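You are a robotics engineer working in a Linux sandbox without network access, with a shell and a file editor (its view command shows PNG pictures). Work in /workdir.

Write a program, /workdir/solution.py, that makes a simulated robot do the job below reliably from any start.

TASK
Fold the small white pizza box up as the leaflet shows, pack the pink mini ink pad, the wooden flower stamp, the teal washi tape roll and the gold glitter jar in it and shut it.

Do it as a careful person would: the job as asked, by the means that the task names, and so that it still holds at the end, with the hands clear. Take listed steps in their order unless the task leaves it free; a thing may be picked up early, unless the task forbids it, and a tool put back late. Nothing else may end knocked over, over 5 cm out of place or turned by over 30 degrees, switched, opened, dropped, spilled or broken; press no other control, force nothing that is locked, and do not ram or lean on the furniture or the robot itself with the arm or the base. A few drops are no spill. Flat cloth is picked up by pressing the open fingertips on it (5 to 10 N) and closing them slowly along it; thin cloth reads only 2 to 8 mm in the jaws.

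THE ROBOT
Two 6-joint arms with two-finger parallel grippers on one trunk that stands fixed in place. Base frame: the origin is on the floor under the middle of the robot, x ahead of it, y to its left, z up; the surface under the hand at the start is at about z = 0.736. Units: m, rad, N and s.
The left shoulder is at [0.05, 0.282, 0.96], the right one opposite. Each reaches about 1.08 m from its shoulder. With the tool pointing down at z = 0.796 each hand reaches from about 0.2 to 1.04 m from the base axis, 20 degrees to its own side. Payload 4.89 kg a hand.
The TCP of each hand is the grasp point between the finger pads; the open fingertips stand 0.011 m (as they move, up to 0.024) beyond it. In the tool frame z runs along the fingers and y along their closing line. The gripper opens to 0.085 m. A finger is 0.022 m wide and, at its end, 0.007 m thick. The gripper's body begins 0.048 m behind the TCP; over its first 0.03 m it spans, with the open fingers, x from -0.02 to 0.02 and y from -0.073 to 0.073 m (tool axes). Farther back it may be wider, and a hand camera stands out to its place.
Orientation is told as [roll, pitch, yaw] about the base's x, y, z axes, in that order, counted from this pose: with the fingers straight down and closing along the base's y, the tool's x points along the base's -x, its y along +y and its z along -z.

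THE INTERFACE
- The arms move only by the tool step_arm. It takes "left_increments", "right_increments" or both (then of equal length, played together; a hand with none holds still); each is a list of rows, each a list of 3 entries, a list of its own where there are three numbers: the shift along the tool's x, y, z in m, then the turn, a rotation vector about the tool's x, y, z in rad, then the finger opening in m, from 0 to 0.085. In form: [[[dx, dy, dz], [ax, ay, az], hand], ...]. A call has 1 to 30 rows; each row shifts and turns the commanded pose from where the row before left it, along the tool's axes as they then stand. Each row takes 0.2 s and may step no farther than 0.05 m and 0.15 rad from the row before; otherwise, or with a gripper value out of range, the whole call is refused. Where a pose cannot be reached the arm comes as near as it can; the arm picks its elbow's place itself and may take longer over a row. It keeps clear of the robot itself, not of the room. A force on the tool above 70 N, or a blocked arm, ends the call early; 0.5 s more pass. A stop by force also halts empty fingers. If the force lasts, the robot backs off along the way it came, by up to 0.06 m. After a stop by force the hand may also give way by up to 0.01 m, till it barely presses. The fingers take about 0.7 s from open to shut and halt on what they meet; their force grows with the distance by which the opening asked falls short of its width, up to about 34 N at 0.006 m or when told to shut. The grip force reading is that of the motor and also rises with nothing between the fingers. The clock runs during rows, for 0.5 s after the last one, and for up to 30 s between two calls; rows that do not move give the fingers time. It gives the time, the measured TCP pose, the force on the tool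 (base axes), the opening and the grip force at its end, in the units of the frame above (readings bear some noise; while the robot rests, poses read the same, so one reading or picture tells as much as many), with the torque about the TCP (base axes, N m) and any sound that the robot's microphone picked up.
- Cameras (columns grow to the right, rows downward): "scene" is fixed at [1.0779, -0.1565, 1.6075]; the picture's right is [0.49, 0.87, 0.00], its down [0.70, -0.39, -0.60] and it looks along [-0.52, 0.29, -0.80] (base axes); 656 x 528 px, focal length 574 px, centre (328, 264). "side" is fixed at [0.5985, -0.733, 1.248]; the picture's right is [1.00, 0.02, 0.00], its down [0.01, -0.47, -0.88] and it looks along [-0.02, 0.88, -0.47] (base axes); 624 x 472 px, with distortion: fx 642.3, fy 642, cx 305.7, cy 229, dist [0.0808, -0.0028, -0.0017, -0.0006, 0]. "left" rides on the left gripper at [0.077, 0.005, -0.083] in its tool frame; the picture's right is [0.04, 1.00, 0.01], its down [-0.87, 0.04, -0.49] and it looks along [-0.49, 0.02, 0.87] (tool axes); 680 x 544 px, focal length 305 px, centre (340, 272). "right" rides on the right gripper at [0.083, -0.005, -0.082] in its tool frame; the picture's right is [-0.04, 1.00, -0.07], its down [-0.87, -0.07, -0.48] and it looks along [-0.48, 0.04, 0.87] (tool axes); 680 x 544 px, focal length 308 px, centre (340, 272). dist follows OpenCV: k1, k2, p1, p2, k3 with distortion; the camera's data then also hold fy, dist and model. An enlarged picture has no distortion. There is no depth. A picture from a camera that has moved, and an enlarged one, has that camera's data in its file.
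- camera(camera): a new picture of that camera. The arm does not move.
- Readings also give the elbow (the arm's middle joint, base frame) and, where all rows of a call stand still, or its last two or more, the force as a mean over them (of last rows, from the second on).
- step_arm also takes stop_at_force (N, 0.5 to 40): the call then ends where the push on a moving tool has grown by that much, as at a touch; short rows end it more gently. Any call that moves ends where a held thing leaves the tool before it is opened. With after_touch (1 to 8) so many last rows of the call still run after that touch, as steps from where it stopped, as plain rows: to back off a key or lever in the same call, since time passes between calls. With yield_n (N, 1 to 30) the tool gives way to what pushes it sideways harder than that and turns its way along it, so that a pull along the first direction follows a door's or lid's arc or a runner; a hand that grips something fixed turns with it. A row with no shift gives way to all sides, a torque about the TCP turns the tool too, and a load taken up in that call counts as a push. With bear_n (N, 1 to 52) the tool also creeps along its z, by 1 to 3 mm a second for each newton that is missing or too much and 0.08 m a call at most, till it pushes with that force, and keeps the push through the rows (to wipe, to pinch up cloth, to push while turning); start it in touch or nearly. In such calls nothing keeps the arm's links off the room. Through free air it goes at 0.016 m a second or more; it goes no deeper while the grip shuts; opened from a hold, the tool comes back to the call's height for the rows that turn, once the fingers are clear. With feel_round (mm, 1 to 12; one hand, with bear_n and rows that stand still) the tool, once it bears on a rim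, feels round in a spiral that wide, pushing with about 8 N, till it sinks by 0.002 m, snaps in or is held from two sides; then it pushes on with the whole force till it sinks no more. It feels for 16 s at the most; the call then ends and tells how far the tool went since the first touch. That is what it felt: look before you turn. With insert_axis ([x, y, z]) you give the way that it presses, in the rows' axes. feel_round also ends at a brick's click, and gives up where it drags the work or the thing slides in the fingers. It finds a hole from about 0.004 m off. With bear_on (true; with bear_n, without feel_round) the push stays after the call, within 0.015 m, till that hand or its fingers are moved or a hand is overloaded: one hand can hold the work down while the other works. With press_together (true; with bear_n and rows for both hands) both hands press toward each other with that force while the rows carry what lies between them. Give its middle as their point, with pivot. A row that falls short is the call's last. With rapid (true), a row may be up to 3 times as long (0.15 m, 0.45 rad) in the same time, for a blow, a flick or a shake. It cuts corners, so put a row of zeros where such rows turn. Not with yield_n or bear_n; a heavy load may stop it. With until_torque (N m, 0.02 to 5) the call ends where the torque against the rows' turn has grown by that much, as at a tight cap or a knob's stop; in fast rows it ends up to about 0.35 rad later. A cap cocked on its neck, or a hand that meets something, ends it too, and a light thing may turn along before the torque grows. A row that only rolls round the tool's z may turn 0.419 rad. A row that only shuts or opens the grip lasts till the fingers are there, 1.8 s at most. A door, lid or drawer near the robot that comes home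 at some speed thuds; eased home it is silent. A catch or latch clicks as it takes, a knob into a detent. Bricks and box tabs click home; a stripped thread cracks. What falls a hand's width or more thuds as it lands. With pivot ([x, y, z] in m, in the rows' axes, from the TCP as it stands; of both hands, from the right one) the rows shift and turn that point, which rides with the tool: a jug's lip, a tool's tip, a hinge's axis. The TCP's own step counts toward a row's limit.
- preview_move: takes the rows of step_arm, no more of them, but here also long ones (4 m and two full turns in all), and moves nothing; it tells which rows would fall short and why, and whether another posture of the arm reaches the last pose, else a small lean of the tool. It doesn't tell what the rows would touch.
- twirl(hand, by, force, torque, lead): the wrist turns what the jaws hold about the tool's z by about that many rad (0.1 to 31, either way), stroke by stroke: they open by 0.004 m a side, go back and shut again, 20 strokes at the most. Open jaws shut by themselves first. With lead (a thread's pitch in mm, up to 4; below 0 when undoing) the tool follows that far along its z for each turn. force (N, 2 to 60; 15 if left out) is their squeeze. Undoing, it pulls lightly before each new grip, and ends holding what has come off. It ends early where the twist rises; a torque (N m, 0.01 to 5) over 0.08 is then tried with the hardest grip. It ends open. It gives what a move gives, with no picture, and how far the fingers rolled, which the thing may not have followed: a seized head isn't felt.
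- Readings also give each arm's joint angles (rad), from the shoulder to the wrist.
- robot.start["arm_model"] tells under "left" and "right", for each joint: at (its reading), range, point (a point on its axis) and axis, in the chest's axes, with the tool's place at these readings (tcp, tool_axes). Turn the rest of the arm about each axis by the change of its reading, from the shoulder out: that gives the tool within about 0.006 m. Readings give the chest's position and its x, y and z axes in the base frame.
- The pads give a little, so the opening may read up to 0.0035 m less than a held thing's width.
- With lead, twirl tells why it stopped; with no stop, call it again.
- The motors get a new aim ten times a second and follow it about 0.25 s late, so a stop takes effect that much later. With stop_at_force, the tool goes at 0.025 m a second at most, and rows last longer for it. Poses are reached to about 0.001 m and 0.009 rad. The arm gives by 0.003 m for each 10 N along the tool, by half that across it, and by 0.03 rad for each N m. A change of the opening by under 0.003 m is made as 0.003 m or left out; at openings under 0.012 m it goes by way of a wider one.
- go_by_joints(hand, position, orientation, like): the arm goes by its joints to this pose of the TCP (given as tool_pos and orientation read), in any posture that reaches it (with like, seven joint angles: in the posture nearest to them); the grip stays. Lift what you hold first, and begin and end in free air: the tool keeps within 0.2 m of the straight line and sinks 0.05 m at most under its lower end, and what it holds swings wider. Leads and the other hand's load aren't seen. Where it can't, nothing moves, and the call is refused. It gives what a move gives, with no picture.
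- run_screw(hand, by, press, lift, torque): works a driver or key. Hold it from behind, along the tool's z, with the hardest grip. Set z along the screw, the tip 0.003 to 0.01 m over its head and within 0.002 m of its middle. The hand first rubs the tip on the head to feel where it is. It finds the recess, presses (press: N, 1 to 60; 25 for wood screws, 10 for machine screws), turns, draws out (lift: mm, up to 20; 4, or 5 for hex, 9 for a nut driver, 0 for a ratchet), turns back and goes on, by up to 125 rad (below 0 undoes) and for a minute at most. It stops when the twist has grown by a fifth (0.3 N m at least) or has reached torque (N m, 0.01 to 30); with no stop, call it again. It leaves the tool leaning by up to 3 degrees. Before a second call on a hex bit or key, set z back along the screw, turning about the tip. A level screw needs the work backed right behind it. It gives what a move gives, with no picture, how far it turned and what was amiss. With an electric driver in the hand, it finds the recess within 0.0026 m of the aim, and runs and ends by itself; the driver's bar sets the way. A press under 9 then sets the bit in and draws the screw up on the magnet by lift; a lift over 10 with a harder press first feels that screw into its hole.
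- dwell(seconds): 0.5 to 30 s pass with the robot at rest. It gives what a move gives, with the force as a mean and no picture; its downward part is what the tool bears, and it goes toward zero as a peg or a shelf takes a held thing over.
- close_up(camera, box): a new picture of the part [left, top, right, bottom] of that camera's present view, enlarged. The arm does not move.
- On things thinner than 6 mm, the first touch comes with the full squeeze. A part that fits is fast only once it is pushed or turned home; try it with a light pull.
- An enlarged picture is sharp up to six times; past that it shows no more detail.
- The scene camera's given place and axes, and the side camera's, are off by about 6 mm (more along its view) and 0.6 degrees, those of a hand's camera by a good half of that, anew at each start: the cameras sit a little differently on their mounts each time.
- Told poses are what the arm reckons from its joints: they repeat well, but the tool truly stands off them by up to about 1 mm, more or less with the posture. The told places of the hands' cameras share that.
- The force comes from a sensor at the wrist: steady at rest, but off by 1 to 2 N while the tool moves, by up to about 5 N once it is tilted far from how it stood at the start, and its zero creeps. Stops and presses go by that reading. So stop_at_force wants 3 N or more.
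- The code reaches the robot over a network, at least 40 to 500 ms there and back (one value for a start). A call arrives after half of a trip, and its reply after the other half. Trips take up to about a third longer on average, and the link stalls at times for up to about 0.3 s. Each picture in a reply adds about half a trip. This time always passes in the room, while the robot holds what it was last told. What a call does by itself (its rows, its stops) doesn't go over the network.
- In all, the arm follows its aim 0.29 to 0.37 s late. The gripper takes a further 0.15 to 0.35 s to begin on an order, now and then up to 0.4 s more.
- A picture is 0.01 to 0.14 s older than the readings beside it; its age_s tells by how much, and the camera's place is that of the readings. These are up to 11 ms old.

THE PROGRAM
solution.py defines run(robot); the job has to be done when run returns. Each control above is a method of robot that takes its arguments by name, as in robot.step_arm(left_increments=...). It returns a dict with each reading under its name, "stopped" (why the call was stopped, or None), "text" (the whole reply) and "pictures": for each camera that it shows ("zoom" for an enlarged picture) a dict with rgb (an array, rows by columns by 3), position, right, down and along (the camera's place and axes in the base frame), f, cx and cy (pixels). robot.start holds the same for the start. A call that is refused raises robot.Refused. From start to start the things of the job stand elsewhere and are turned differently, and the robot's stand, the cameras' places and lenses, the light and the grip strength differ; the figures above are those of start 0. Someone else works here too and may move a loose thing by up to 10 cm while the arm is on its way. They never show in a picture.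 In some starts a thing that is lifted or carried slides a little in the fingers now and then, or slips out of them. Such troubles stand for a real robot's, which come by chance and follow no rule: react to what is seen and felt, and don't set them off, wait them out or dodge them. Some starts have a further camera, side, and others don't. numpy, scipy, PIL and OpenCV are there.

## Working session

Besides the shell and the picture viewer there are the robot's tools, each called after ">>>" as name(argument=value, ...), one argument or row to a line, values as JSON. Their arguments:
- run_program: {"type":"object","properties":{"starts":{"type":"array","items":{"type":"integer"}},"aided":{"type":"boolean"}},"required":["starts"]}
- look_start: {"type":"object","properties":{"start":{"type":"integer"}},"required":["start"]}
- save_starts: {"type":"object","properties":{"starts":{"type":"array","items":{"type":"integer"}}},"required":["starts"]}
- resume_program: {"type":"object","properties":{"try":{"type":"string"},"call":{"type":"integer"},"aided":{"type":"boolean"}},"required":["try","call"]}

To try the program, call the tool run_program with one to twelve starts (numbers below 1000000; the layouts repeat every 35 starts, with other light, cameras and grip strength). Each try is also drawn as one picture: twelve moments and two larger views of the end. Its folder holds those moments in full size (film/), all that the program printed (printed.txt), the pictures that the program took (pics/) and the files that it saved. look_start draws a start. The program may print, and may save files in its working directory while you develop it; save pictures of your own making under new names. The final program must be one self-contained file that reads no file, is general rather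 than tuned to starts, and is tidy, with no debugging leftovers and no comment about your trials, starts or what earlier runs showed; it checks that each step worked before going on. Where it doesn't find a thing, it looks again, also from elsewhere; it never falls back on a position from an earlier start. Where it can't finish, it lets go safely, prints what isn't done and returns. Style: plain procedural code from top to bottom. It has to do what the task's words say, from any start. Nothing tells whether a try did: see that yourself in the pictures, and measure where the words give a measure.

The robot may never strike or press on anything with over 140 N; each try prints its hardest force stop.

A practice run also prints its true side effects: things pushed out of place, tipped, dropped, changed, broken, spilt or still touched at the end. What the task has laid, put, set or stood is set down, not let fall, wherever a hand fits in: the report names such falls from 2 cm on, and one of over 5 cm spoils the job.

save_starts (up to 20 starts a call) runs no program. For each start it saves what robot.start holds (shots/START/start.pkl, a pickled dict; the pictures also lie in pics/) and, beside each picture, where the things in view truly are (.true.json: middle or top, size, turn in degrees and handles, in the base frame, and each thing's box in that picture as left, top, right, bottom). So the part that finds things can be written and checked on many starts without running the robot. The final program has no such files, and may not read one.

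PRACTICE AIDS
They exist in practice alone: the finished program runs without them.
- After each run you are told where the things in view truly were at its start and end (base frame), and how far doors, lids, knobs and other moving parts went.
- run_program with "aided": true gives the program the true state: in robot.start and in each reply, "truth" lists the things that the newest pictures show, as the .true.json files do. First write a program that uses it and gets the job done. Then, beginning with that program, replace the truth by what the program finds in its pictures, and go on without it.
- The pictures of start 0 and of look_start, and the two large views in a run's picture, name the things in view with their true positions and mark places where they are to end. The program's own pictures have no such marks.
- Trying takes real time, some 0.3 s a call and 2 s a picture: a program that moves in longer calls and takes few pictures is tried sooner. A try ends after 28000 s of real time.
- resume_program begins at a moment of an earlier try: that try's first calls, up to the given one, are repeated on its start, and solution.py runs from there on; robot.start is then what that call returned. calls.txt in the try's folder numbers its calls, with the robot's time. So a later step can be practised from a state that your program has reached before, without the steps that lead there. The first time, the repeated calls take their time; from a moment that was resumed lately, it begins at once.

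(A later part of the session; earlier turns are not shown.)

```bash
cd /workdir && ls && ls runs | tail -20 && wc -l src/*.py
```

```text
an.py
dev
lg.sh
mk.py
mont.py
pics
runs
shots
solution.py
src
start0
tmp
tr.sh
v.sh
z.sh
058_start93
058_start94
058_start95
058_start96
058_start98
058_start99
059_start102
059_start103
059_start104
059_start105
059_start111
059_start112
059_start114
059_start115
059_start120
059_start127
060_start103
060_start111
060_start114
060_start120
  100 src/a_base.py
  159 src/b_move.py
  269 src/c_see.py
  302 src/d_table.py
  258 src/e_fold.py
  260 src/f_pack.py
  100 src/g_shut.py
   32 src/z_run.py
 1480 total
```

```bash
cd /workdir && cat src/a_base.py src/b_move.py
```

```text
"""Fold the pizza box, pack the four craft things into it and shut it.

Lengths are in mm and angles in degrees. Box coordinates have their origin on the table under the
middle of the box floor, with x to the right, y toward the lid and z up.
A hand is named by its side of the box: -1 is left and +1 is right.
"""
import re
from contextlib import suppress
from itertools import product

import cv2
import numpy as np
from scipy import ndimage
from scipy.optimize import least_squares
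from scipy.spatial.transform import Rotation

LEFT, RIGHT = -1, 1
HANDS = {LEFT: 'left', RIGHT: 'right'}
OPEN = 85.0
WRIST_LENGTH = 242.0
WRIST_NEAREST, WRIST_FARTHEST = 300.0, 895.0
HAND_CAMERA = np.array([80.0, 0.0, -82.0])
UP = np.array([0.0, 0.0, 1.0])

state = {}


class Unfinished(Exception):
    """A step cannot be completed."""


class Blocked(Exception):
    """An arm was stopped or fell short of its aim."""


# ---------------------------------------------------------------- geometry

def cos(angle):
    return np.cos(np.radians(angle))


def sin(angle):
    return np.sin(np.radians(angle))


def turn(axis, angle):
    return Rotation.from_rotvec(np.radians(angle) * np.asarray(axis, float)).as_matrix()


def heading(angle):
    return np.array([cos(angle), sin(angle), 0.0])


def bearing(vector):
    return np.degrees(np.arctan2(vector[..., 1], vector[..., 0]))


def wrap(angle, period=360):
    return (angle + period / 2) % period - period / 2


def length(vector):
    return np.linalg.norm(vector, axis=-1)


def to_world(points, pose=None):
    """Box coordinates to the base frame; a pose is (x, y, table height, yaw)."""
    pose = state['box'] if pose is None else pose
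    return np.asarray(points, float) @ turn(UP, pose[3]).T + pose[:3]


def to_box(points):
    return (np.asarray(points, float) - state['box'][:3]) @ turn(UP, state['box'][3])


def tool_axes(azimuth, lean=0.0, roll=0.0):
    """Tool orientation: the side without the camera faces the azimuth, and the tip leans that way."""
    return turn(UP, azimuth) @ turn((0, 1, 0), -lean) @ turn((1, 0, 0), roll) @ np.diag([-1.0, 1.0, -1.0])


def tip_offset(gap, spot=(0, 0)):
    """From the TCP to a spot at the level of the fingertips, in tool axes."""
    return np.array([*spot, np.interp(gap, [20, 35, 50, 70, 85], [24, 23, 21, 16.3, 11])])


def world_pose(point, gap, azimuth, lean=0.0, roll=0.0, spot=(0, 0)):
    """The pose (TCP, axes, opening) that puts a spot of the fingertips on a point."""
    axes = tool_axes(azimuth, lean, roll)
    return np.asarray(point, float) - axes @ tip_offset(gap, spot), axes, gap


def box_pose(point, gap, azimuth, lean=0.0, roll=0.0, spot=(0, 0)):
    return world_pose(to_world(point), gap, azimuth + state['box'][3], lean, roll, spot)


def inward(hand):
    """The box azimuth at which a hand faces the box from its own side."""
    return 90 + 90 * hand


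# ---------------------------------------------------------------- moving the arms

def call(control, **arguments):
    reply = getattr(state['robot'], control)(**arguments)
    if 'left_tool_pos' in reply:
        state['reading'] = reply
    state['clicks'] += sum(line.count('click') for line in reply['text'].split('\n') if line.startswith('heard'))
    return reply


def reading(hand, name):
    return np.array(state['reading'][f'{HANDS[hand]}_{name}'], float)


def grip_width(hand):
    return 1000 * float(reading(hand, 'grip_width'))


def measured(hand):
    axes = Rotation.from_euler('xyz', reading(hand, 'orientation')).as_matrix() @ tool_axes(0)
    return 1000 * reading(hand, 'tool_pos'), axes


def fingertip(hand, spot=(0, 0)):
    tcp, axes = measured(hand)
    return tcp + axes @ tip_offset(state['aims'][hand][2], spot)


def off_aim(hand):
    return length(measured(hand)[0] - state['aims'][hand][0])


def aim_at_measured(hand):
    state['aims'][hand] = (*measured(hand), state['aims'][hand][2])


def swing(start, end):
    """The turn about the vertical, by way of the robot's front, and the tilt that lead from one pose to another."""
    before, after = (wrap(bearing(pose[1][:, 1]) - 100) for pose in (start, end))
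    return after - before, np.degrees(Rotation.from_matrix(start[1].T @ turn(UP, before - after) @ end[1]).as_rotvec())


def blend(start, end, share):
    yaw, tilt = swing(start, end)
    return start[0] + share * (end[0] - start[0]), turn(UP, share * yaw) @ start[1] @ turn(tilt, share), end[2]


def increment(start, end):
    return [(start[1].T @ (end[0] - start[0]) / 1000).tolist(),
            Rotation.from_matrix(start[1].T @ end[1]).as_rotvec().tolist(), float(end[2]) / 1000]


def in_rows(paths, step):
    """The hands' paths cut into rows of at most step mm."""
    rows = {hand: [state['aims'][hand]] for hand in paths}
    for poses in zip(*paths.values()):
        legs = [(rows[hand][-1], pose) for hand, pose in zip(paths, poses)]
        count = int(max(max(length(b[0] - a[0]) / step, length(np.r_[swing(a, b)]) / 7) for a, b in legs)) + 1
        for hand, pose in zip(paths, poses):
            rows[hand] += [blend(rows[hand][-1], pose, (k + 1) / count) for k in range(count)]
    return {hand: poses[1:] for hand, poses in rows.items()}


def move_hands(paths, step=40, wait=0, **guard):
    """Takes each hand through its poses, then stands still for wait rows.

    Two fingers that leave the card count as a lost hold and end a call, so such a stop is gone on from.
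    """
    rows = in_rows({hand: [*poses, *poses[-1:] * wait] for hand, poses in paths.items()}, step)
    while any(rows.values()):
        increments = {f'{HANDS[hand]}_increments': list(map(increment, [state['aims'][hand]] + poses, poses[:30]))
                      for hand, poses in rows.items()}
        reply = call('step_arm', **increments, **guard)
        stop = reply['stopped'] or ('out of reach' if 'out of reach' in reply['text'] else '')
        row, count = re.search(r'row (\d+)', stop), max(map(len, rows.values()))
        done = int(row.group(1)) if row else min(count, 30)
        state['aims'].update({hand: poses[done - 1] for hand, poses in rows.items()})
        rows = {hand: poses[done:] for hand, poses in rows.items()}
        if not stop and any(off_aim(hand) > 30 for hand in rows):
            stop = 'an arm fell short'
        if stop:
            rest = {hand: [aim] + rows.get(hand, [aim] * (count - done)) for hand, aim in state['aims'].items()}
            for hand in HANDS:
                aim_at_measured(hand)
            if 'held thing' not in stop or state['carrying']:
                raise Blocked(stop)
            rows = in_rows(rest, step)


def move(hand, *poses, **options):
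    move_hands({hand: poses}, **options)


def set_gap(hand, gap, wait=3):
    move(hand, (*state['aims'][hand][:2], gap), wait=wait)


def raised(pose, height):
    """The pose lifted until its fingertips are at least so high over the table."""
    tcp, axes, gap = pose
    return tcp + UP * max(0, state['box'][2] + height - (tcp + axes @ tip_offset(gap))[2]), axes, gap


def travel(targets, height=70):
    """Goes up, across at no less than the height, and feels its way down to the targets."""
    move_hands({hand: [raised(state['aims'][hand], height), raised(pose, height)]
                for hand, pose in targets.items()}, wait=3)
    for hand in targets:
        if off_aim(hand) > 1:
            aim_at_measured(hand)
    if any(length(pose[0] - state['aims'][hand][0]) > 0.5 for hand, pose in targets.items()):
        move_hands({hand: [pose] for hand, pose in targets.items()}, step=10, stop_at_force=7)


def arm_base(hand):
    return np.array([60.0, -420.0 * hand, 960.0])


def out_of_reach(hand, wrists):
    """By how much wrist places lie too near to or too far from the arm's base."""
    distance = length(wrists[..., :2] - arm_base(hand)[:2])
    return np.maximum(WRIST_NEAREST - distance, distance - WRIST_FARTHEST).clip(0)


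def wrist_of(pose):
    return pose[0] - WRIST_LENGTH * pose[1][:, 2]


def within_reach(hand, pose):
    """The pose shifted level until the arm can take it."""
    wrist = wrist_of(pose) - arm_base(hand)
    distance = length(wrist[:2])
    allowed = np.clip(distance, WRIST_NEAREST, np.sqrt(WRIST_FARTHEST ** 2 - 1.2 * wrist[2] ** 2))
    return pose[0] + (allowed - distance) * heading(bearing(wrist)), pose[1], pose[2]


def stand_back(hand):
    """Takes a hand out of the other's way."""
    travel({hand: within_reach(hand, box_pose((200 * hand, -20, 220), OPEN, inward(hand), 20))}, 110)


def press(hand, pose_at, depth, force):
    """Pushes in by the depth, or less where the arm is stiff enough to reach the force sooner; tells how far."""
    free = reading(hand, 'ft_force')
    move(hand, pose_at(0.6 * depth), step=3, wait=2)
    depth *= np.clip(0.6 * force / (length(reading(hand, 'ft_force') - free) + 0.1), 0.6, 1)
    move(hand, pose_at(depth), step=3, wait=1)
    return depth


def hold_down(hand, x, y, gap=0, force=26, height=75):
    """Presses the flat card onto the table, leaning away to the hand's own side."""
    def finger(depth):
        return box_pose((x, y, 3 - depth), gap, inward(hand), 27, spot=(11, 0))

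    travel({hand: finger(-6)}, 175 if state['folds']['back'] else height)
    press(hand, finger, force / 2, force)
```

```bash
cd /workdir && cat src/c_see.py
```

```text
# ---------------------------------------------------------------- model of the card

# Panel: parent, a point of its crease, the way it points when flat, and the cut edges of its right
# half, with the card to their left. Panels beside the middle line have a mirrored twin. The folds of
# the floor and the back wall count from the table, on which one of the two always lies.
MIDDLE_PANELS = {
    'floor': (None, (0, 81.6), -90, [[(23.5, -77.3), (23.5, -72.7), (60, -72.7), (60, -77.3), (23.5, -77.3)]]),
    'front': ('floor', (0, -81.6), -90, [[(78, -120.7), (78, -81.6)]]),
    'top': ('front', (0, -120.7), -90, [[(76, -127.3), (76, -120.7)]]),
    'inner': ('top', (0, -127.3), -90, [[(0, -164), (23, -164)], [(25, -166.8), (58, -166.8)],
                                        [(60, -164), (71.5, -164), (74, -127.3)]]),
    'back': (None, (0, 81.6), 90, [[(76.3, 81.6), (76.3, 120.7)]]),
    'lid': ('back', (0, 120.7), 90, [[(72.3, 120.7), (72.3, 126.5)], [(72.3, 267), (72.3, 273.7)]]),
    'flap': ('lid', (0, 273.7), 90, [[(66.5, 273.7), (55, 304.5), (0, 304.5)]]),
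}
TWIN_PANELS = {
    'side': ('floor', (76.5, 0), 0, [[(116, -78.2), (116, 78.2)]]),
    'front ear': ('side', (79.3, -78.2), -90,
                  [[(79.3, -80), (79.3, -128), (105, -128), (114.2, -107), (114.2, -80)]]),
    'back ear': ('side', (79.3, 78.2), 90,
                 [[(114.2, 80), (114.2, 105), (104.5, 124.3), (79.3, 124.3), (79.3, 80)]]),
    'wing': ('lid', (72.35, 200), 0,
             [[(72.3, 126.5), (80, 129), (88, 136), (95, 146), (103.5, 163), (103.5, 254.5), (72.3, 267)]]),
}
UNCUT_CORNERS = {'floor': [(76.5, -81.6), (76.5, 81.6)], 'side': [(76.5, -78.2), (76.5, 78.2)]}


def make_panel(name, parent, crease, way, cuts, mirrors):
    points, normals = [], []
    for line in cuts:
        for a, b in zip(np.array(line[:-1], float), np.array(line[1:], float)):
            count = max(1, round(length(b - a) / 4))
            points += [[*(a + (b - a) * (k + 0.5) / count), 1.5] for k in range(count)]
            normals += [heading(bearing(b - a) - 90)] * count
    corners = [corner for line in cuts for corner in line] + UNCUT_CORNERS.get(name, [])
    flips = [np.array([m, 1.0, 1.0]) for m in mirrors]
    hull = cv2.convexHull(np.vstack([corners * f[:2] for f in flips]).astype(np.float32))[:, 0]
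    return {'parent': parent, 'crease': (*crease, 1.5) * flips[0], 'axis': np.cross(heading(way) * flips[0], UP),
            'points': np.vstack([points * f for f in flips]), 'normals': np.vstack([normals * f for f in flips]),
            'hull': hull}


def make_panels():
    panels = {name: make_panel(name, *data, HANDS) for name, data in MIDDLE_PANELS.items()}
    for name, (parent, *data) in TWIN_PANELS.items():
        for side in HANDS:
            panels[name, side] = make_panel(name, (parent, side) if parent in TWIN_PANELS else parent, *data, [side])
    return panels


def both(*names):
    return [(name, side) for name in names for side in HANDS]


PANELS = make_panels()
SHOWN_BY = {'floor': both('side', 'back ear'), 'back': ['back', *both('wing')], 'lid': both('wing')}


def panel_frames(pose, folds):
    """For each panel, the rotation and shift that take it from the flat blank to the base frame."""
    frames = {None: (turn(UP, pose[3]), pose[:3])}
    for name, panel in PANELS.items():
        rotation, shift = frames[name] = frames[panel['parent']]
        if folds.get(name):
            folded = rotation @ turn(panel['axis'], folds[name])
            frames[name] = folded, shift + (rotation - folded) @ panel['crease']
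    return frames


# ---------------------------------------------------------------- seeing the box

MAP_CELL = 4.0
MAP_CORNER = np.array([0.0, -700.0])
MAP_SHAPE = (340, 400)
YELLOW = (0.5, 0.5, -1)


def project(view, points, mount=None):
    """Pixels of points; the mount is the small shift and turn by which the camera's data are off."""
    mount = state['mounts'][view['hand']] if mount is None else mount
    local = (points - view['eye']) @ (view['axes'].T @ turn(mount[3:], 1)) + mount[:3]
    return view['centre'] + view['focal'] * local[..., :2] / np.maximum(local[..., 2:], 1)


def make_view(hand, picture, tcp, axes, gap):
    """A hand camera's picture, cut off above the fingers."""
    view = {'hand': hand, 'eye': 1000 * np.array(picture['position']),
            'axes': np.array([picture['right'], picture['down'], picture['along']]),
            'focal': np.array([picture['f'], picture.get('fy', picture['f'])]),
            'centre': np.array([picture['cx'], picture['cy']]) - 0.5}
    rgb = np.ascontiguousarray(picture['rgb'], np.float32)
    if picture.get('dist') is not None:
        matrix = np.vstack([np.column_stack([np.diag(view['focal']), view['centre']]), UP])
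        rgb = cv2.undistort(rgb, matrix, np.array(picture['dist'], float))
    tips = np.array([tcp + axes @ tip_offset(gap, (11, side * (gap / 2 + 7))) for side in HANDS])
    view['rgb'] = rgb[:int(project(view, tips)[:, 1].min()) - 14]
    view['grey'] = cv2.GaussianBlur(view['rgb'].mean(2), (0, 0), 0.6)
    view['red'], _, view['blue'] = cv2.split(cv2.GaussianBlur(view['rgb'], (0, 0), 0.7))
    return view


def in_picture(view, pixels, margin=4):
    return ((pixels > margin) & (pixels < np.array(view['grey'].shape[::-1]) - 1 - margin)).all(-1)


def sample(image, pixels):
    flat = pixels.reshape(-1, pixels.shape[-2], 2).astype(np.float32)
    found = cv2.remap(image, flat, None, cv2.INTER_LINEAR, borderMode=cv2.BORDER_REPLICATE)
    return found.reshape(pixels.shape[:-1] + image.shape[2:])


def hidden(points, eye, frames, own):
    """Which points lie behind another panel."""
    covered = np.zeros(len(points), bool)
    for name, panel in PANELS.items():
        rotation, shift = frames[name]
        local, source = (points - shift) @ rotation - 1.5 * UP, (eye - shift) @ rotation - 1.5 * UP
        crossing = local[:, 2] * source[2] < 0
        if name != own and crossing.any():
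            local = local[crossing]
            hits = (local + (source - local) * local[:, 2:] / (local[:, 2:] - source[2]))[:, None, :2] - panel['hull']
            sides = np.roll(panel['hull'], -1, 0) - panel['hull']
            covered[crossing] |= (sides[:, 0] * hits[..., 1] - sides[:, 1] * hits[..., 0] > 0).all(1)
    return covered


def lies_flat(frame):
    return frame[0][2, 2] > cos(7)


def rim_in_view(view, frames, name):
    """A panel's visible rim: points on the flat blank, pixels, directions across it, and the cut's width in pixels."""
    panel, (rotation, shift) = PANELS[name], frames[name]
    points = panel['points'] + 1.5 * UP * lies_flat(frames[name])
    world = points @ rotation.T + shift
    pixels = project(view, world)
    along = project(view, world + np.cross(UP, panel['normals']) @ rotation.T) - pixels
    outward = along[:, ::-1] * (-1, 1) / (length(along)[:, None] + 1e-9)
    rays = (view['eye'] - world) @ rotation
    width = 3 * view['focal'][0] * (rays * panel['normals']).sum(1) / length(rays) ** 2
    keep = in_picture(view, pixels) & (length(along) > 0.3) & ~hidden(world, view['eye'], frames, name)
    return points[keep], pixels[keep], outward[keep], width[keep]


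def rims(views, pose, folds, names, offsets):
    """How clearly the named panels' rims show at offsets from where they should be, and how surely they must show.

    A flat panel ends in a step from warm white to a darker or cooler colour.
    A raised one shows its cut as a brown line, or just its outline.
    """
    frames = panel_frames(pose, folds)
    for view, name in product(views, names):
        points, pixels, outward, width = rim_in_view(view, frames, name)
        line = pixels[:, None] + offsets[:, None] * outward[:, None]
        aside = (outward[:, ::-1] * (-1, 1))[:, None]

        def tone(image, step):
            return 20 + sum(sample(view[image], line + step * outward[:, None] + k * aside) for k in range(-2, 3)) / 5

        if len(points):
            inner, outer = tone('grey', -1), tone('grey', 1)
            if lies_flat(frames[name]):
                darker = (inner - outer) / inner.max(1, keepdims=True)
                cooler = tone('red', -1) / inner - tone('red', 1) / outer
                strength, sure = darker.clip(0) / 0.03 + cooler.clip(0) / 0.01, np.ones(len(points))
            else:
                red, blue = (np.array([tone(image, step) for step in (0, -3, 3)]) for image in ('red', 'blue'))
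                dark, brown = (1 - values[0] / values[1:].min(0) for values in (blue, blue / red))
                outline = (width[:, None] < 1.5) * abs(inner - outer) / np.maximum(inner, outer) / 0.1
                strength, sure = np.max([dark / 0.08, brown / 0.05, outline], 0), np.interp(width, [0.8, 2], [0.3, 1])
            yield (view, name, points, pixels, outward), strength, sure


def rim_scores(views, pose, folds, names):
    """For each visible rim point, from 0 to 1, how well a picture shows it, and its weight."""
    found = [np.full((2, 1), 0.1)]
    for _, strength, sure in rims(views, pose, folds, names, np.array([-0.8, 0, 0.8])):
        found.append([1 - 1 / (1 + strength.max(1).clip(0) ** 2), sure])
    return np.hstack(found)


def rim_match(views, pose, folds, names):
    shown, sure = rim_scores(views, pose, folds, names)
    return shown @ sure / (sure.sum() + 5)


def rim_edges(views, pose, folds, names, reach):
    """Pairs the rim points with the nearest clear edges in the pictures."""
    offsets, pairs = np.arange(-reach, reach + 0.1, 0.25), []
    for (view, name, points, pixels, outward), peaks, sure in rims(views, pose, folds, names, offsets):
        peaks *= (peaks == ndimage.maximum_filter1d(peaks, 7, 1)) & (abs(offsets) < reach)
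        best = (np.tanh(peaks / 5) * np.exp(-(offsets / reach) ** 2)).argmax(1)
        weight = sure * (peaks[np.arange(len(best)), best] / 2 - 0.3).clip(0, 1)
        pairs.append((view, name, points, pixels + offsets[best, None] * outward, outward * weight[:, None]))
    return pairs


def fit_box(views, pose, names, height=False, mounts=False, reaches=(14, 8, 4, 2.5)):
    """Fits the box's pose and the named panels' folds to their rims; the height and the camera mounts may go along."""
    folds = dict(state['folds'])
    loose = [name for name in names if folds[name] > 10]
    spread = np.r_[30, 30, 10 * height, 10, [0.5] * len(loose), np.tile([3, 3, 6, 0.3, 0.3, 0.3], 2) * mounts]
    first = np.r_[pose, [folds[name] for name in loose], state['mounts'][LEFT], state['mounts'][RIGHT]]
    change = np.zeros(np.count_nonzero(spread))

    def unpack(change):
        values = first.copy()
        values[spread > 0] += change * spread[spread > 0]
        return values[:4], {**folds, **dict(zip(loose, values[4:]))}, {LEFT: values[-12:-6], RIGHT: values[-6:]}

    def errors(change, pairs, scale):
        pose, folds, cameras = unpack(change)
        frames, off = panel_frames(pose, folds), [np.zeros(1)]
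        for view, name, points, found, outward in pairs:
            pixels = project(view, points @ frames[name][0].T + frames[name][1], cameras[view['hand']])
            off.append(((pixels - found) * outward).sum(1))
        off = np.concatenate(off)
        return np.r_[np.sign(off) * scale * np.sqrt(np.log1p((off / scale) ** 2)), change]

    for reach in reaches:
        pairs = rim_edges(views, pose, folds, names, reach)
        change = least_squares(errors, change, args=(pairs, reach / 4), max_nfev=12).x
        pose, folds, state['mounts'] = unpack(change)
    return pose, folds, rim_match(views, pose, folds, names)


def map_points(height, fine=1):
    cells = (np.indices((MAP_SHAPE[0] * fine, MAP_SHAPE[1] * fine)).transpose(1, 2, 0) + 0.5) / fine - 0.5
    return np.dstack([MAP_CORNER + cells * MAP_CELL, np.full(cells.shape[:2], height)])


def line_map(views, height):
    """Edges seen from above at a height: for each view and cell a complex number with twice their angle."""
    points, maps, weights = map_points(height, 2), [], []
    for view in views:
        pixels = project(view, points)
        grey = np.log(cv2.GaussianBlur(sample(view['grey'], pixels), (0, 0), 0.7) + 20)
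        slope = np.gradient(grey, axis=0) + 1j * np.gradient(grey, axis=1)
        lines = ndimage.gaussian_filter(slope ** 2, 1) / (ndimage.gaussian_filter(abs(slope) ** 2, 1) + 0.015 ** 2)
        weight = in_picture(view, pixels) / length(points - view['eye']) ** 3
        maps.append(ndimage.uniform_filter(lines, 4)[1::2, 1::2])
        weights.append(weight[::2, ::2])
    return (np.array(maps) * weights).sum(0) / (np.sum(weights, 0) + 1e-15), np.sum(weights, 0) > 0


def box_candidates(views, names, yaws):
    """The poses anywhere on the table at which the level rims of the named panels match best."""
    table = state['box'][2]
    frames = panel_frames(np.zeros(4), state['folds'])
    points = np.vstack([PANELS[name]['points'] @ frames[name][0].T + frames[name][1] for name in names])
    along = np.vstack([np.cross(UP, PANELS[name]['normals']) @ frames[name][0].T for name in names])
    scores, half = np.zeros((len(yaws), *MAP_SHAPE), np.float32), 80
    for level in (3, 32, 40):
        on_level = (abs(points[:, 2] - level) < 4) & (abs(along[:, 2]) < 0.3)
        if on_level.sum() > 20:
            lines = np.pad(line_map(views, table + level)[0], half)
            lines = np.dstack([lines.real, lines.imag]).astype(np.float32)
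            for score, yaw in zip(scores, yaws):
                cells = np.round(points[on_level] @ turn(UP, yaw).T / MAP_CELL).astype(int) + half
                twice = 2 * (bearing(along[on_level]) + yaw + 90)
                stencil = np.zeros((2 * half + 1, 2 * half + 1, 2), np.float32)
                np.add.at(stencil, (cells[:, 0], cells[:, 1]), np.column_stack([cos(twice), sin(twice)]))
                score += cv2.matchTemplate(lines, stencil, cv2.TM_CCORR)
    for _ in range(6):
        k, i, j = np.unravel_index(scores.argmax(), scores.shape)
        scores[max(k - 3, 0):k + 4, max(i - 3, 0):i + 4, max(j - 3, 0):j + 4] = 0
        yield np.r_[MAP_CORNER + MAP_CELL * np.array([i, j]), table, yaws[k]]
```

```bash
cd /workdir && cat src/d_table.py
```

```text
# ---------------------------------------------------------------- looking

def take_view(hand):
    picture = call('camera', camera=HANDS[hand])['pictures'][HANDS[hand]]
    return make_view(hand, picture, *measured(hand), state['aims'][hand][2])


def views_from(poses, height):
    with suppress(Blocked):
        travel({hand: within_reach(hand, pose) for hand, pose in poses.items()}, height)
    call('dwell', seconds=0.5)
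    return [take_view(hand) for hand in poses]


def views_of_box(y=0, height=100):
    """Pictures of the box from its left and from its right."""
    ahead = np.clip(state['box'][3] + 90, -20, 25)
    return views_from({hand: world_pose(to_world((0, y, 185)) - 90 * heading(ahead + 90 * hand), OPEN,
                                        ahead + 90 * hand, 27) for hand in HANDS}, height)


def search_box(views, names, yaws, guesses=(), height=False):
    fits = [fit_box(views, pose, names, height) for pose in (*guesses, *box_candidates(views, names, yaws))]
    return max(fits, key=lambda fit: fit[2])


def measure_fold(views, name):
    """Sets a crease to the angle at which its rim matches the pictures best, in doubt near the expected one."""
    angles, scores = np.arange(-12.0, 126.0), []
    for angle in angles:
        shown, sure = rim_scores(views, state['box'], {**state['folds'], name: angle}, SHOWN_BY.get(name, [name]))
        scores.append((shown - 0.25 - 0.15 * sure).sum())
    favour = (1 + 0.5 * np.exp(-((angles - state['folds'][name]) / 15) ** 4)) * np.where(abs(angles) < 8, 0.6, 1)
    angle = angles[(ndimage.gaussian_filter1d(scores, 1).clip(1) * favour).argmax()]
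    state['folds'][name] = angle * (angle > 11)


def see_which_way_rocked(views, firm):
    """Once its back wall is bent, the box lies either on its floor or on its lid."""
    folds, options = state['folds'], []
    for floor, back in {(folds['floor'], folds['back']), (folds['back'], folds['floor'])}:
        folds.update(floor=floor, back=back)
        options.append((fit_box(views, state['box'], firm)[2], floor, back))
    _, folds['floor'], folds['back'] = max(options)


def look(firm, unsure=(), y=0, height=100):
    """Finds the box by its firm panels, anywhere on the table if need be, then measures the unsure creases."""
    yaws = state['box'][3] + np.arange(-60, 61, 3)
    for least in (0.64, 0.6, 0.55):
        views = views_of_box(y, height)
        pose, folds, match = fit_box(views, state['box'], firm)
        if match < 0.72:
            see_which_way_rocked(views, firm)
            pose, folds, match = search_box(views, firm, yaws, [state['box']])
        near = match > least and length(pose[:2] - state['box'][:2]) < 40
        if match < least:
            pose, folds, match = search_box(survey(), firm, yaws, [state['box']])
        if match > 0.55:
            state['box'] = pose
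        if near:
            state['folds'].update(folds)
            for name in unsure:
                measure_fold(views, name)
            return views
    raise Unfinished('the box is not to be found')


def survey():
    """Pictures of the whole table from high above."""
    return [view for x, lean in ((510, -30), (600, 0), (785, 22))
            for view in views_from({hand: world_pose((x, -250 * hand, state['box'][2] + 330), OPEN, 0, lean)
                                    for hand in HANDS}, 250)]


def map_table(views):
    """Finds the table's front edge, and each cell's distance from whatever else stands on the table."""
    points, detail, yellow, seen = map_points(state['box'][2], 2), 0, 0, 1e-15
    for view in views:
        pixels = project(view, points)
        colour = np.log(sample(view['rgb'], pixels) + 20)
        sharp = length(cv2.GaussianBlur(colour, (0, 0), 0.8) - cv2.GaussianBlur(colour, (0, 0), 2.5))
        weight = in_picture(view, pixels) / length(points - view['eye']) ** 3
        tint = cv2.GaussianBlur(colour @ YELLOW, (0, 0), 1.5)
        yellow = yellow + (tint - np.percentile(tint[weight > 0], 35)) * weight
        detail, seen = detail + ndimage.maximum_filter(sharp, 3) * weight, seen + weight
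    detail, yellow, points = (detail / seen)[::2, ::2], (yellow / seen)[::2, ::2], map_points(state['box'][2])

    middle = to_world((0, 66, 0))
    angle, back, aside = np.meshgrid(np.arange(-35, 35, 0.5), np.arange(0, 500, 4), np.arange(-500, 400, 10),
                                     indexing='ij')
    lines = np.stack([middle[0] - back * cos(angle) - aside * sin(angle),
                      middle[1] - back * sin(angle) + aside * cos(angle)], -1)
    cover = on_map(np.minimum(detail / 0.12, 1), lines).mean(2)
    nearest = np.flatnonzero(cover.max(0) > 0.8 * cover.max())[0]
    i, j = np.unravel_index(ndimage.uniform_filter(cover, 3)[:, :nearest + 6].argmax(), cover[:, :nearest + 6].shape)
    state['edge'] = heading(angle[i, j, 0])[:2], middle @ heading(angle[i, j, 0]) - back[i, j, 0]

    card = np.zeros(MAP_SHAPE, np.uint8)
    for panel in PANELS.values():
        corners = (to_world(np.pad(panel['hull'], ((0, 0), (0, 1))))[:, :2] - MAP_CORNER) / MAP_CELL
        cv2.fillConvexPoly(card, corners[:, ::-1].round().astype(np.int32), 1)
    things = (detail > 0.07) | (yellow > 0.25)
    things &= (on_table(points) > 24) & (ndimage.distance_transform_edt(card == 0) > 3.5)
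    taken = np.zeros(MAP_SHAPE, np.uint8)
    for contour in cv2.findContours(things.astype(np.uint8), cv2.RETR_EXTERNAL, cv2.CHAIN_APPROX_NONE)[0]:
        if len(contour) > 30:
            cv2.fillConvexPoly(taken, cv2.convexHull(contour), 1)
    state['room'] = MAP_CELL * (ndimage.distance_transform_edt(1 - taken) - ndimage.distance_transform_edt(taken))


def on_map(cells, points):
    return ndimage.map_coordinates(cells, np.moveaxis((points[..., :2] - MAP_CORNER) / MAP_CELL, -1, 0),
                                   order=1, mode='nearest')


def on_table(points):
    """How far points lie behind the table's front edge."""
    return points[..., :2] @ state['edge'][0] - state['edge'][1]


def feel_table_height():
    """Lowers a fingertip onto the blank until the arm gives."""
    spot = to_world((0, 30, 0))
    azimuth = bearing(spot - arm_base(LEFT)) - np.interp(length((spot - arm_base(LEFT))[:2]), [450, 750], [80, 20])
    high, low = (world_pose(spot + UP * z, 0, azimuth, 27, spot=(11, 0)) for z in (17, -11))
    with suppress(Blocked):
        travel({LEFT: high, RIGHT: world_pose((500, -300, spot[2] + 300), OPEN, 45, 10)}, 300)
        for share in np.arange(1, 10) / 9:
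            move(LEFT, blend(high, low, share))
            if (measured(LEFT)[0] - state['aims'][LEFT][0])[2] > 2:
                return fingertip(LEFT, (11, 0))[2] - 3
    return None


def find_blank():
    """Finds the flat blank, feels the table's height on it and trues up the hand cameras by it."""
    reaches = (20, 14, 14, 8, 4, 2.5, 2)
    for least in (0.68, 0.66, 0.62, 0.58):
        state['mounts'] = {hand: np.zeros(6) for hand in HANDS}
        views = survey()
        pose = search_box(views, PANELS, np.arange(-270.0, 90.0, 3), height=True)[0]
        pose, _, match = fit_box(views, pose, PANELS, height=True, mounts=True, reaches=reaches)
        if match < least:
            continue
        state['box'] = pose
        felt = feel_table_height()
        pose[2] = felt or pose[2]
        near = views_of_box(y=30)
        state['box'] = fit_box(views + near, pose, PANELS, mounts=True, reaches=reaches[2:])[0]
        if felt and min(rim_match(some, state['box'], state['folds'], PANELS) for some in (views, near)) > least:
            map_table(views)
            return
    raise Unfinished('the flat box is not to be found')


# ---------------------------------------------------------------- sliding the box to where it can be worked on

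def mirrored(*points):
    return np.array([(side * x, y, 0.0) for x, y in points for side in HANDS])


TRAY_OUTLINE = [(78, y) for y in range(-84, 125, 26)]
LID_OUTLINE = [(95, 146), (104, 163), (104, 193), (104, 224), (104, 255), (80, 280), (55, 305), (18, 305)]
BLANK_OUTLINE = [(24, -167), (72, -167), (105, -128)] + [(116, y) for y in range(-107, 125, 28)] + LID_OUTLINE
# Notches in the blank's right half: a point of each of their two edges, and the way the edge faces.
NOTCHES = [([(90, 124.3, 0), (88, 136, 0)], [90, -42]), ([(90, -128, 0), (73.6, -133, 0)], [-90, -4])]

# For each part of the job: the room it needs, the points that must be on the table, and where the wrists go.
NEEDS = {
    'sides': (mirrored(*BLANK_OUTLINE, (140, -12), (140, 12)), mirrored((60, -60)),
              {hand: [(150 * hand, 0, 0), (125 * hand, -115, 0), (125 * hand, 115, 0)] for hand in HANDS}),
    'front': (mirrored(*TRAY_OUTLINE, *LID_OUTLINE, (75, -120), (72, -167)), mirrored((10, -135)),
              {LEFT: [(-180, -77, 0), (-125, 40, 0)], RIGHT: [(0, -200, 0), (0, -45, 0)]}),
    'lid': (mirrored(*TRAY_OUTLINE, *LID_OUTLINE, (122, 185), (20, 322)), mirrored((60, 15)),
            {LEFT: [(-150, 185, 0), (-15, 338, 0)], RIGHT: [(130, 185, 0), (75, 140, 0), (0, -220, 0), (0, 95, 0)]}),
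    'packing': (mirrored(*TRAY_OUTLINE, (75, 180), (75, 240), (20, 270)), mirrored((70, -78)),
                {LEFT: [(-80, 245, 0), (-80, -135, 0)], RIGHT: [(-35, 35, 0), (150, 110, 0), (200, -78, 0)]}),
}


def shortfall(job, places, yaw):
    """How many mm of room, table and reach a job lacks with the box at each of the places."""
    outline, support, wrists = NEEDS[job]

    def placed(points):
        return places[..., None, :2] + (np.asarray(points, float) @ turn(UP, yaw).T)[:, :2]

    return ((8 - on_map(state['room'], placed(outline))).clip(0).max(-1) + (-on_table(placed(support))).clip(0).max(-1)
            + sum(out_of_reach(hand, placed(wrists[hand])).max(-1) for hand in HANDS) * 1.5)


def straight_ahead(places):
    """The direction halfway between the two arms' directions to a place."""
    return sum(bearing(places[..., :2] - arm_base(hand)[:2]) for hand in HANDS) / 2


def best_pose(weights):
    """The pose, with the lid pointing away from the robot, that best suits the weighted jobs."""
    places, yaws = state['box'][:2] + 8.0 * (np.indices((81, 81)).reshape(2, -1).T - 40), np.arange(-102, -69, 4)
    costs = [sum(weight * shortfall(job, places, yaw) for job, weight in weights.items())
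             + 0.03 * length(places - state['box'][:2]) + 0.3 * abs(yaw + 90 - 0.5 * straight_ahead(places))
             for yaw in yaws]
    k, i = np.unravel_index(np.argmin(costs), np.shape(costs))
    return np.r_[places[i], state['box'][2], yaws[k]]


def sliding_path(goal):
    """Poses from the blank's to the goal that keep it on the table and clear of other things."""
    count = int(max(abs(goal[3] - state['box'][3]) / 5, length(goal[:2] - state['box'][:2]) / 15)) + 3
    path, outline = np.linspace(state['box'], goal, count), mirrored(*BLANK_OUTLINE)

    def bent(change):
        return path + np.pad(change.reshape(-1, 2), ((1, 1), (0, 2)))

    def costs(change):
        rims = np.array([to_world(outline, pose) for pose in bent(change)])
        middles = np.array([to_world((0, 66, 0), pose) for pose in bent(change)])
        return np.r_[np.diff(middles, axis=0).ravel(), 2 * (12 - on_map(state['room'], rims)).clip(0).ravel(),
                     (110 - on_table(middles)).clip(0)]

    return bent(least_squares(costs, np.zeros(2 * count - 4), x_scale=20, max_nfev=40).x)


def in_notch(hand, notch, side, jaw, pose, play=0.6, z=0):
    """The pose in which one open finger stands in a notch; unlike shut fingers it gives when it grazes the table."""
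    points, normals = np.array(notch[0]) * (side, 1, 1), np.array([heading(way) for way in notch[1]]) * (side, 1, 1)
    azimuth = 10 + hand * (65 + np.clip(wrap(hand * (bearing((0, 66, 0) - points[0]) + pose[3] - 10) - 65), -50, 50))
    section = np.array([(x, y, 0) for x in (-11, 11) for y in (-3.5, 3.5)]) @ turn(UP, azimuth - pose[3]).T
    spot = np.linalg.solve(normals[:, :2], (normals * points).sum(1) - (section @ normals.T).min(0) + play)
    return world_pose(to_world((*spot, z), pose), OPEN, azimuth, roll=-5 * jaw, spot=(0, jaw * (OPEN / 2 + 3.5)))


def sliding_strain(grip, path):
    """At each pose, by how much the hands are too near each other, out of reach, or over other things."""
    wrists, lack = {}, 0
    for hand, (notch, side, jaw) in grip.items():
        poses = [in_notch(hand, notch, side, jaw, pose) for pose in path]
        wrists[hand] = np.array([wrist_of(pose) for pose in poses])
        idle_finger = np.array([tcp - 50 * jaw * axes[:, 1] for tcp, axes, _ in poses])
        lack += out_of_reach(hand, wrists[hand]) + (20 - on_map(state['room'], idle_finger)).clip(0)
    apart = (wrists[LEFT] - wrists[RIGHT]) @ heading(straight_ahead(path[0]) + 90)
    return np.maximum(200 - apart, 2 * lack) - apart / 100


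def sliding_grip(path):
    """How far along the path the blank can be led in one go, and each hand's notch, its side and the finger."""
    grips = [{LEFT: (NOTCHES[left], side, jaws[0]), RIGHT: (NOTCHES[right], -side, jaws[1])}
             for (left, right), side, *jaws in product(((0, 0), (0, 1), (1, 0)), HANDS, HANDS, HANDS)]
    strains = np.maximum.accumulate([sliding_strain(grip, path) for grip in grips], axis=1)
    for allowed in (10, 30, 45):
        count = (strains.min(0) < allowed).sum()
        if count > 2:
            break
    return count, grips[strains[:, count - 1].argmin()]


def turn_blank():
    """Leads the flat blank into the working pose with a fingertip in a notch on either side."""
    def fingers(poses, *where):
        return {hand: [in_notch(hand, *grip[hand], pose, *where) for pose in poses] for hand in HANDS}

    goal = best_pose({**dict.fromkeys(NEEDS, 0.15), 'sides': 1})
    for _ in range(12):
        if abs(goal[3] - state['box'][3]) < 6 and length(goal[:2] - state['box'][:2]) < 12:
            return
        path = sliding_path(goal)
        count, grip = sliding_grip(path[:13])
        if count < 2:
            break
        with suppress(Blocked):
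            travel({hand: poses[0] for hand, poses in fingers(path[:1], 3.5, 6).items()}, 90)
            move_hands(fingers(path[:1], 3.5), step=1.5, wait=1)
            with suppress(Blocked):
                move_hands(fingers(path[:count]), step=10, wait=2, stop_at_force=20)
            reached = np.argmin(sum(length([pose[0] for pose in poses] - measured(hand)[0])
                                    for hand, poses in fingers(path).items()))
            state['box'] = path[reached]
            move_hands(fingers([path[reached]], 3.5, 5), step=6)
        look(PANELS, y=30)
    raise Unfinished('the flat box cannot be turned to face the robot')


def make_room_for(job, firm):
    """Slides the box by its left wall or wing if the next job cannot be done where it lies."""
    def grip(gap):
        return box_pose((-71, 185, 14) if state['folds']['floor'] else (-78, 10, 16), gap, 90, 10)

    for _ in range(3):
        goal = best_pose({job: 1})
        if shortfall(job, state['box'], state['box'][3]) < shortfall(job, goal, goal[3]) + 8:
            return
        with suppress(Blocked):
            stand_back(RIGHT)
            travel({LEFT: grip(30)}, 110)
            set_gap(LEFT, 0)
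            state['box'] = goal
            move(LEFT, grip(0), step=8, wait=2)
        set_gap(LEFT, 30)
        look(firm, y=60, height=170)
```

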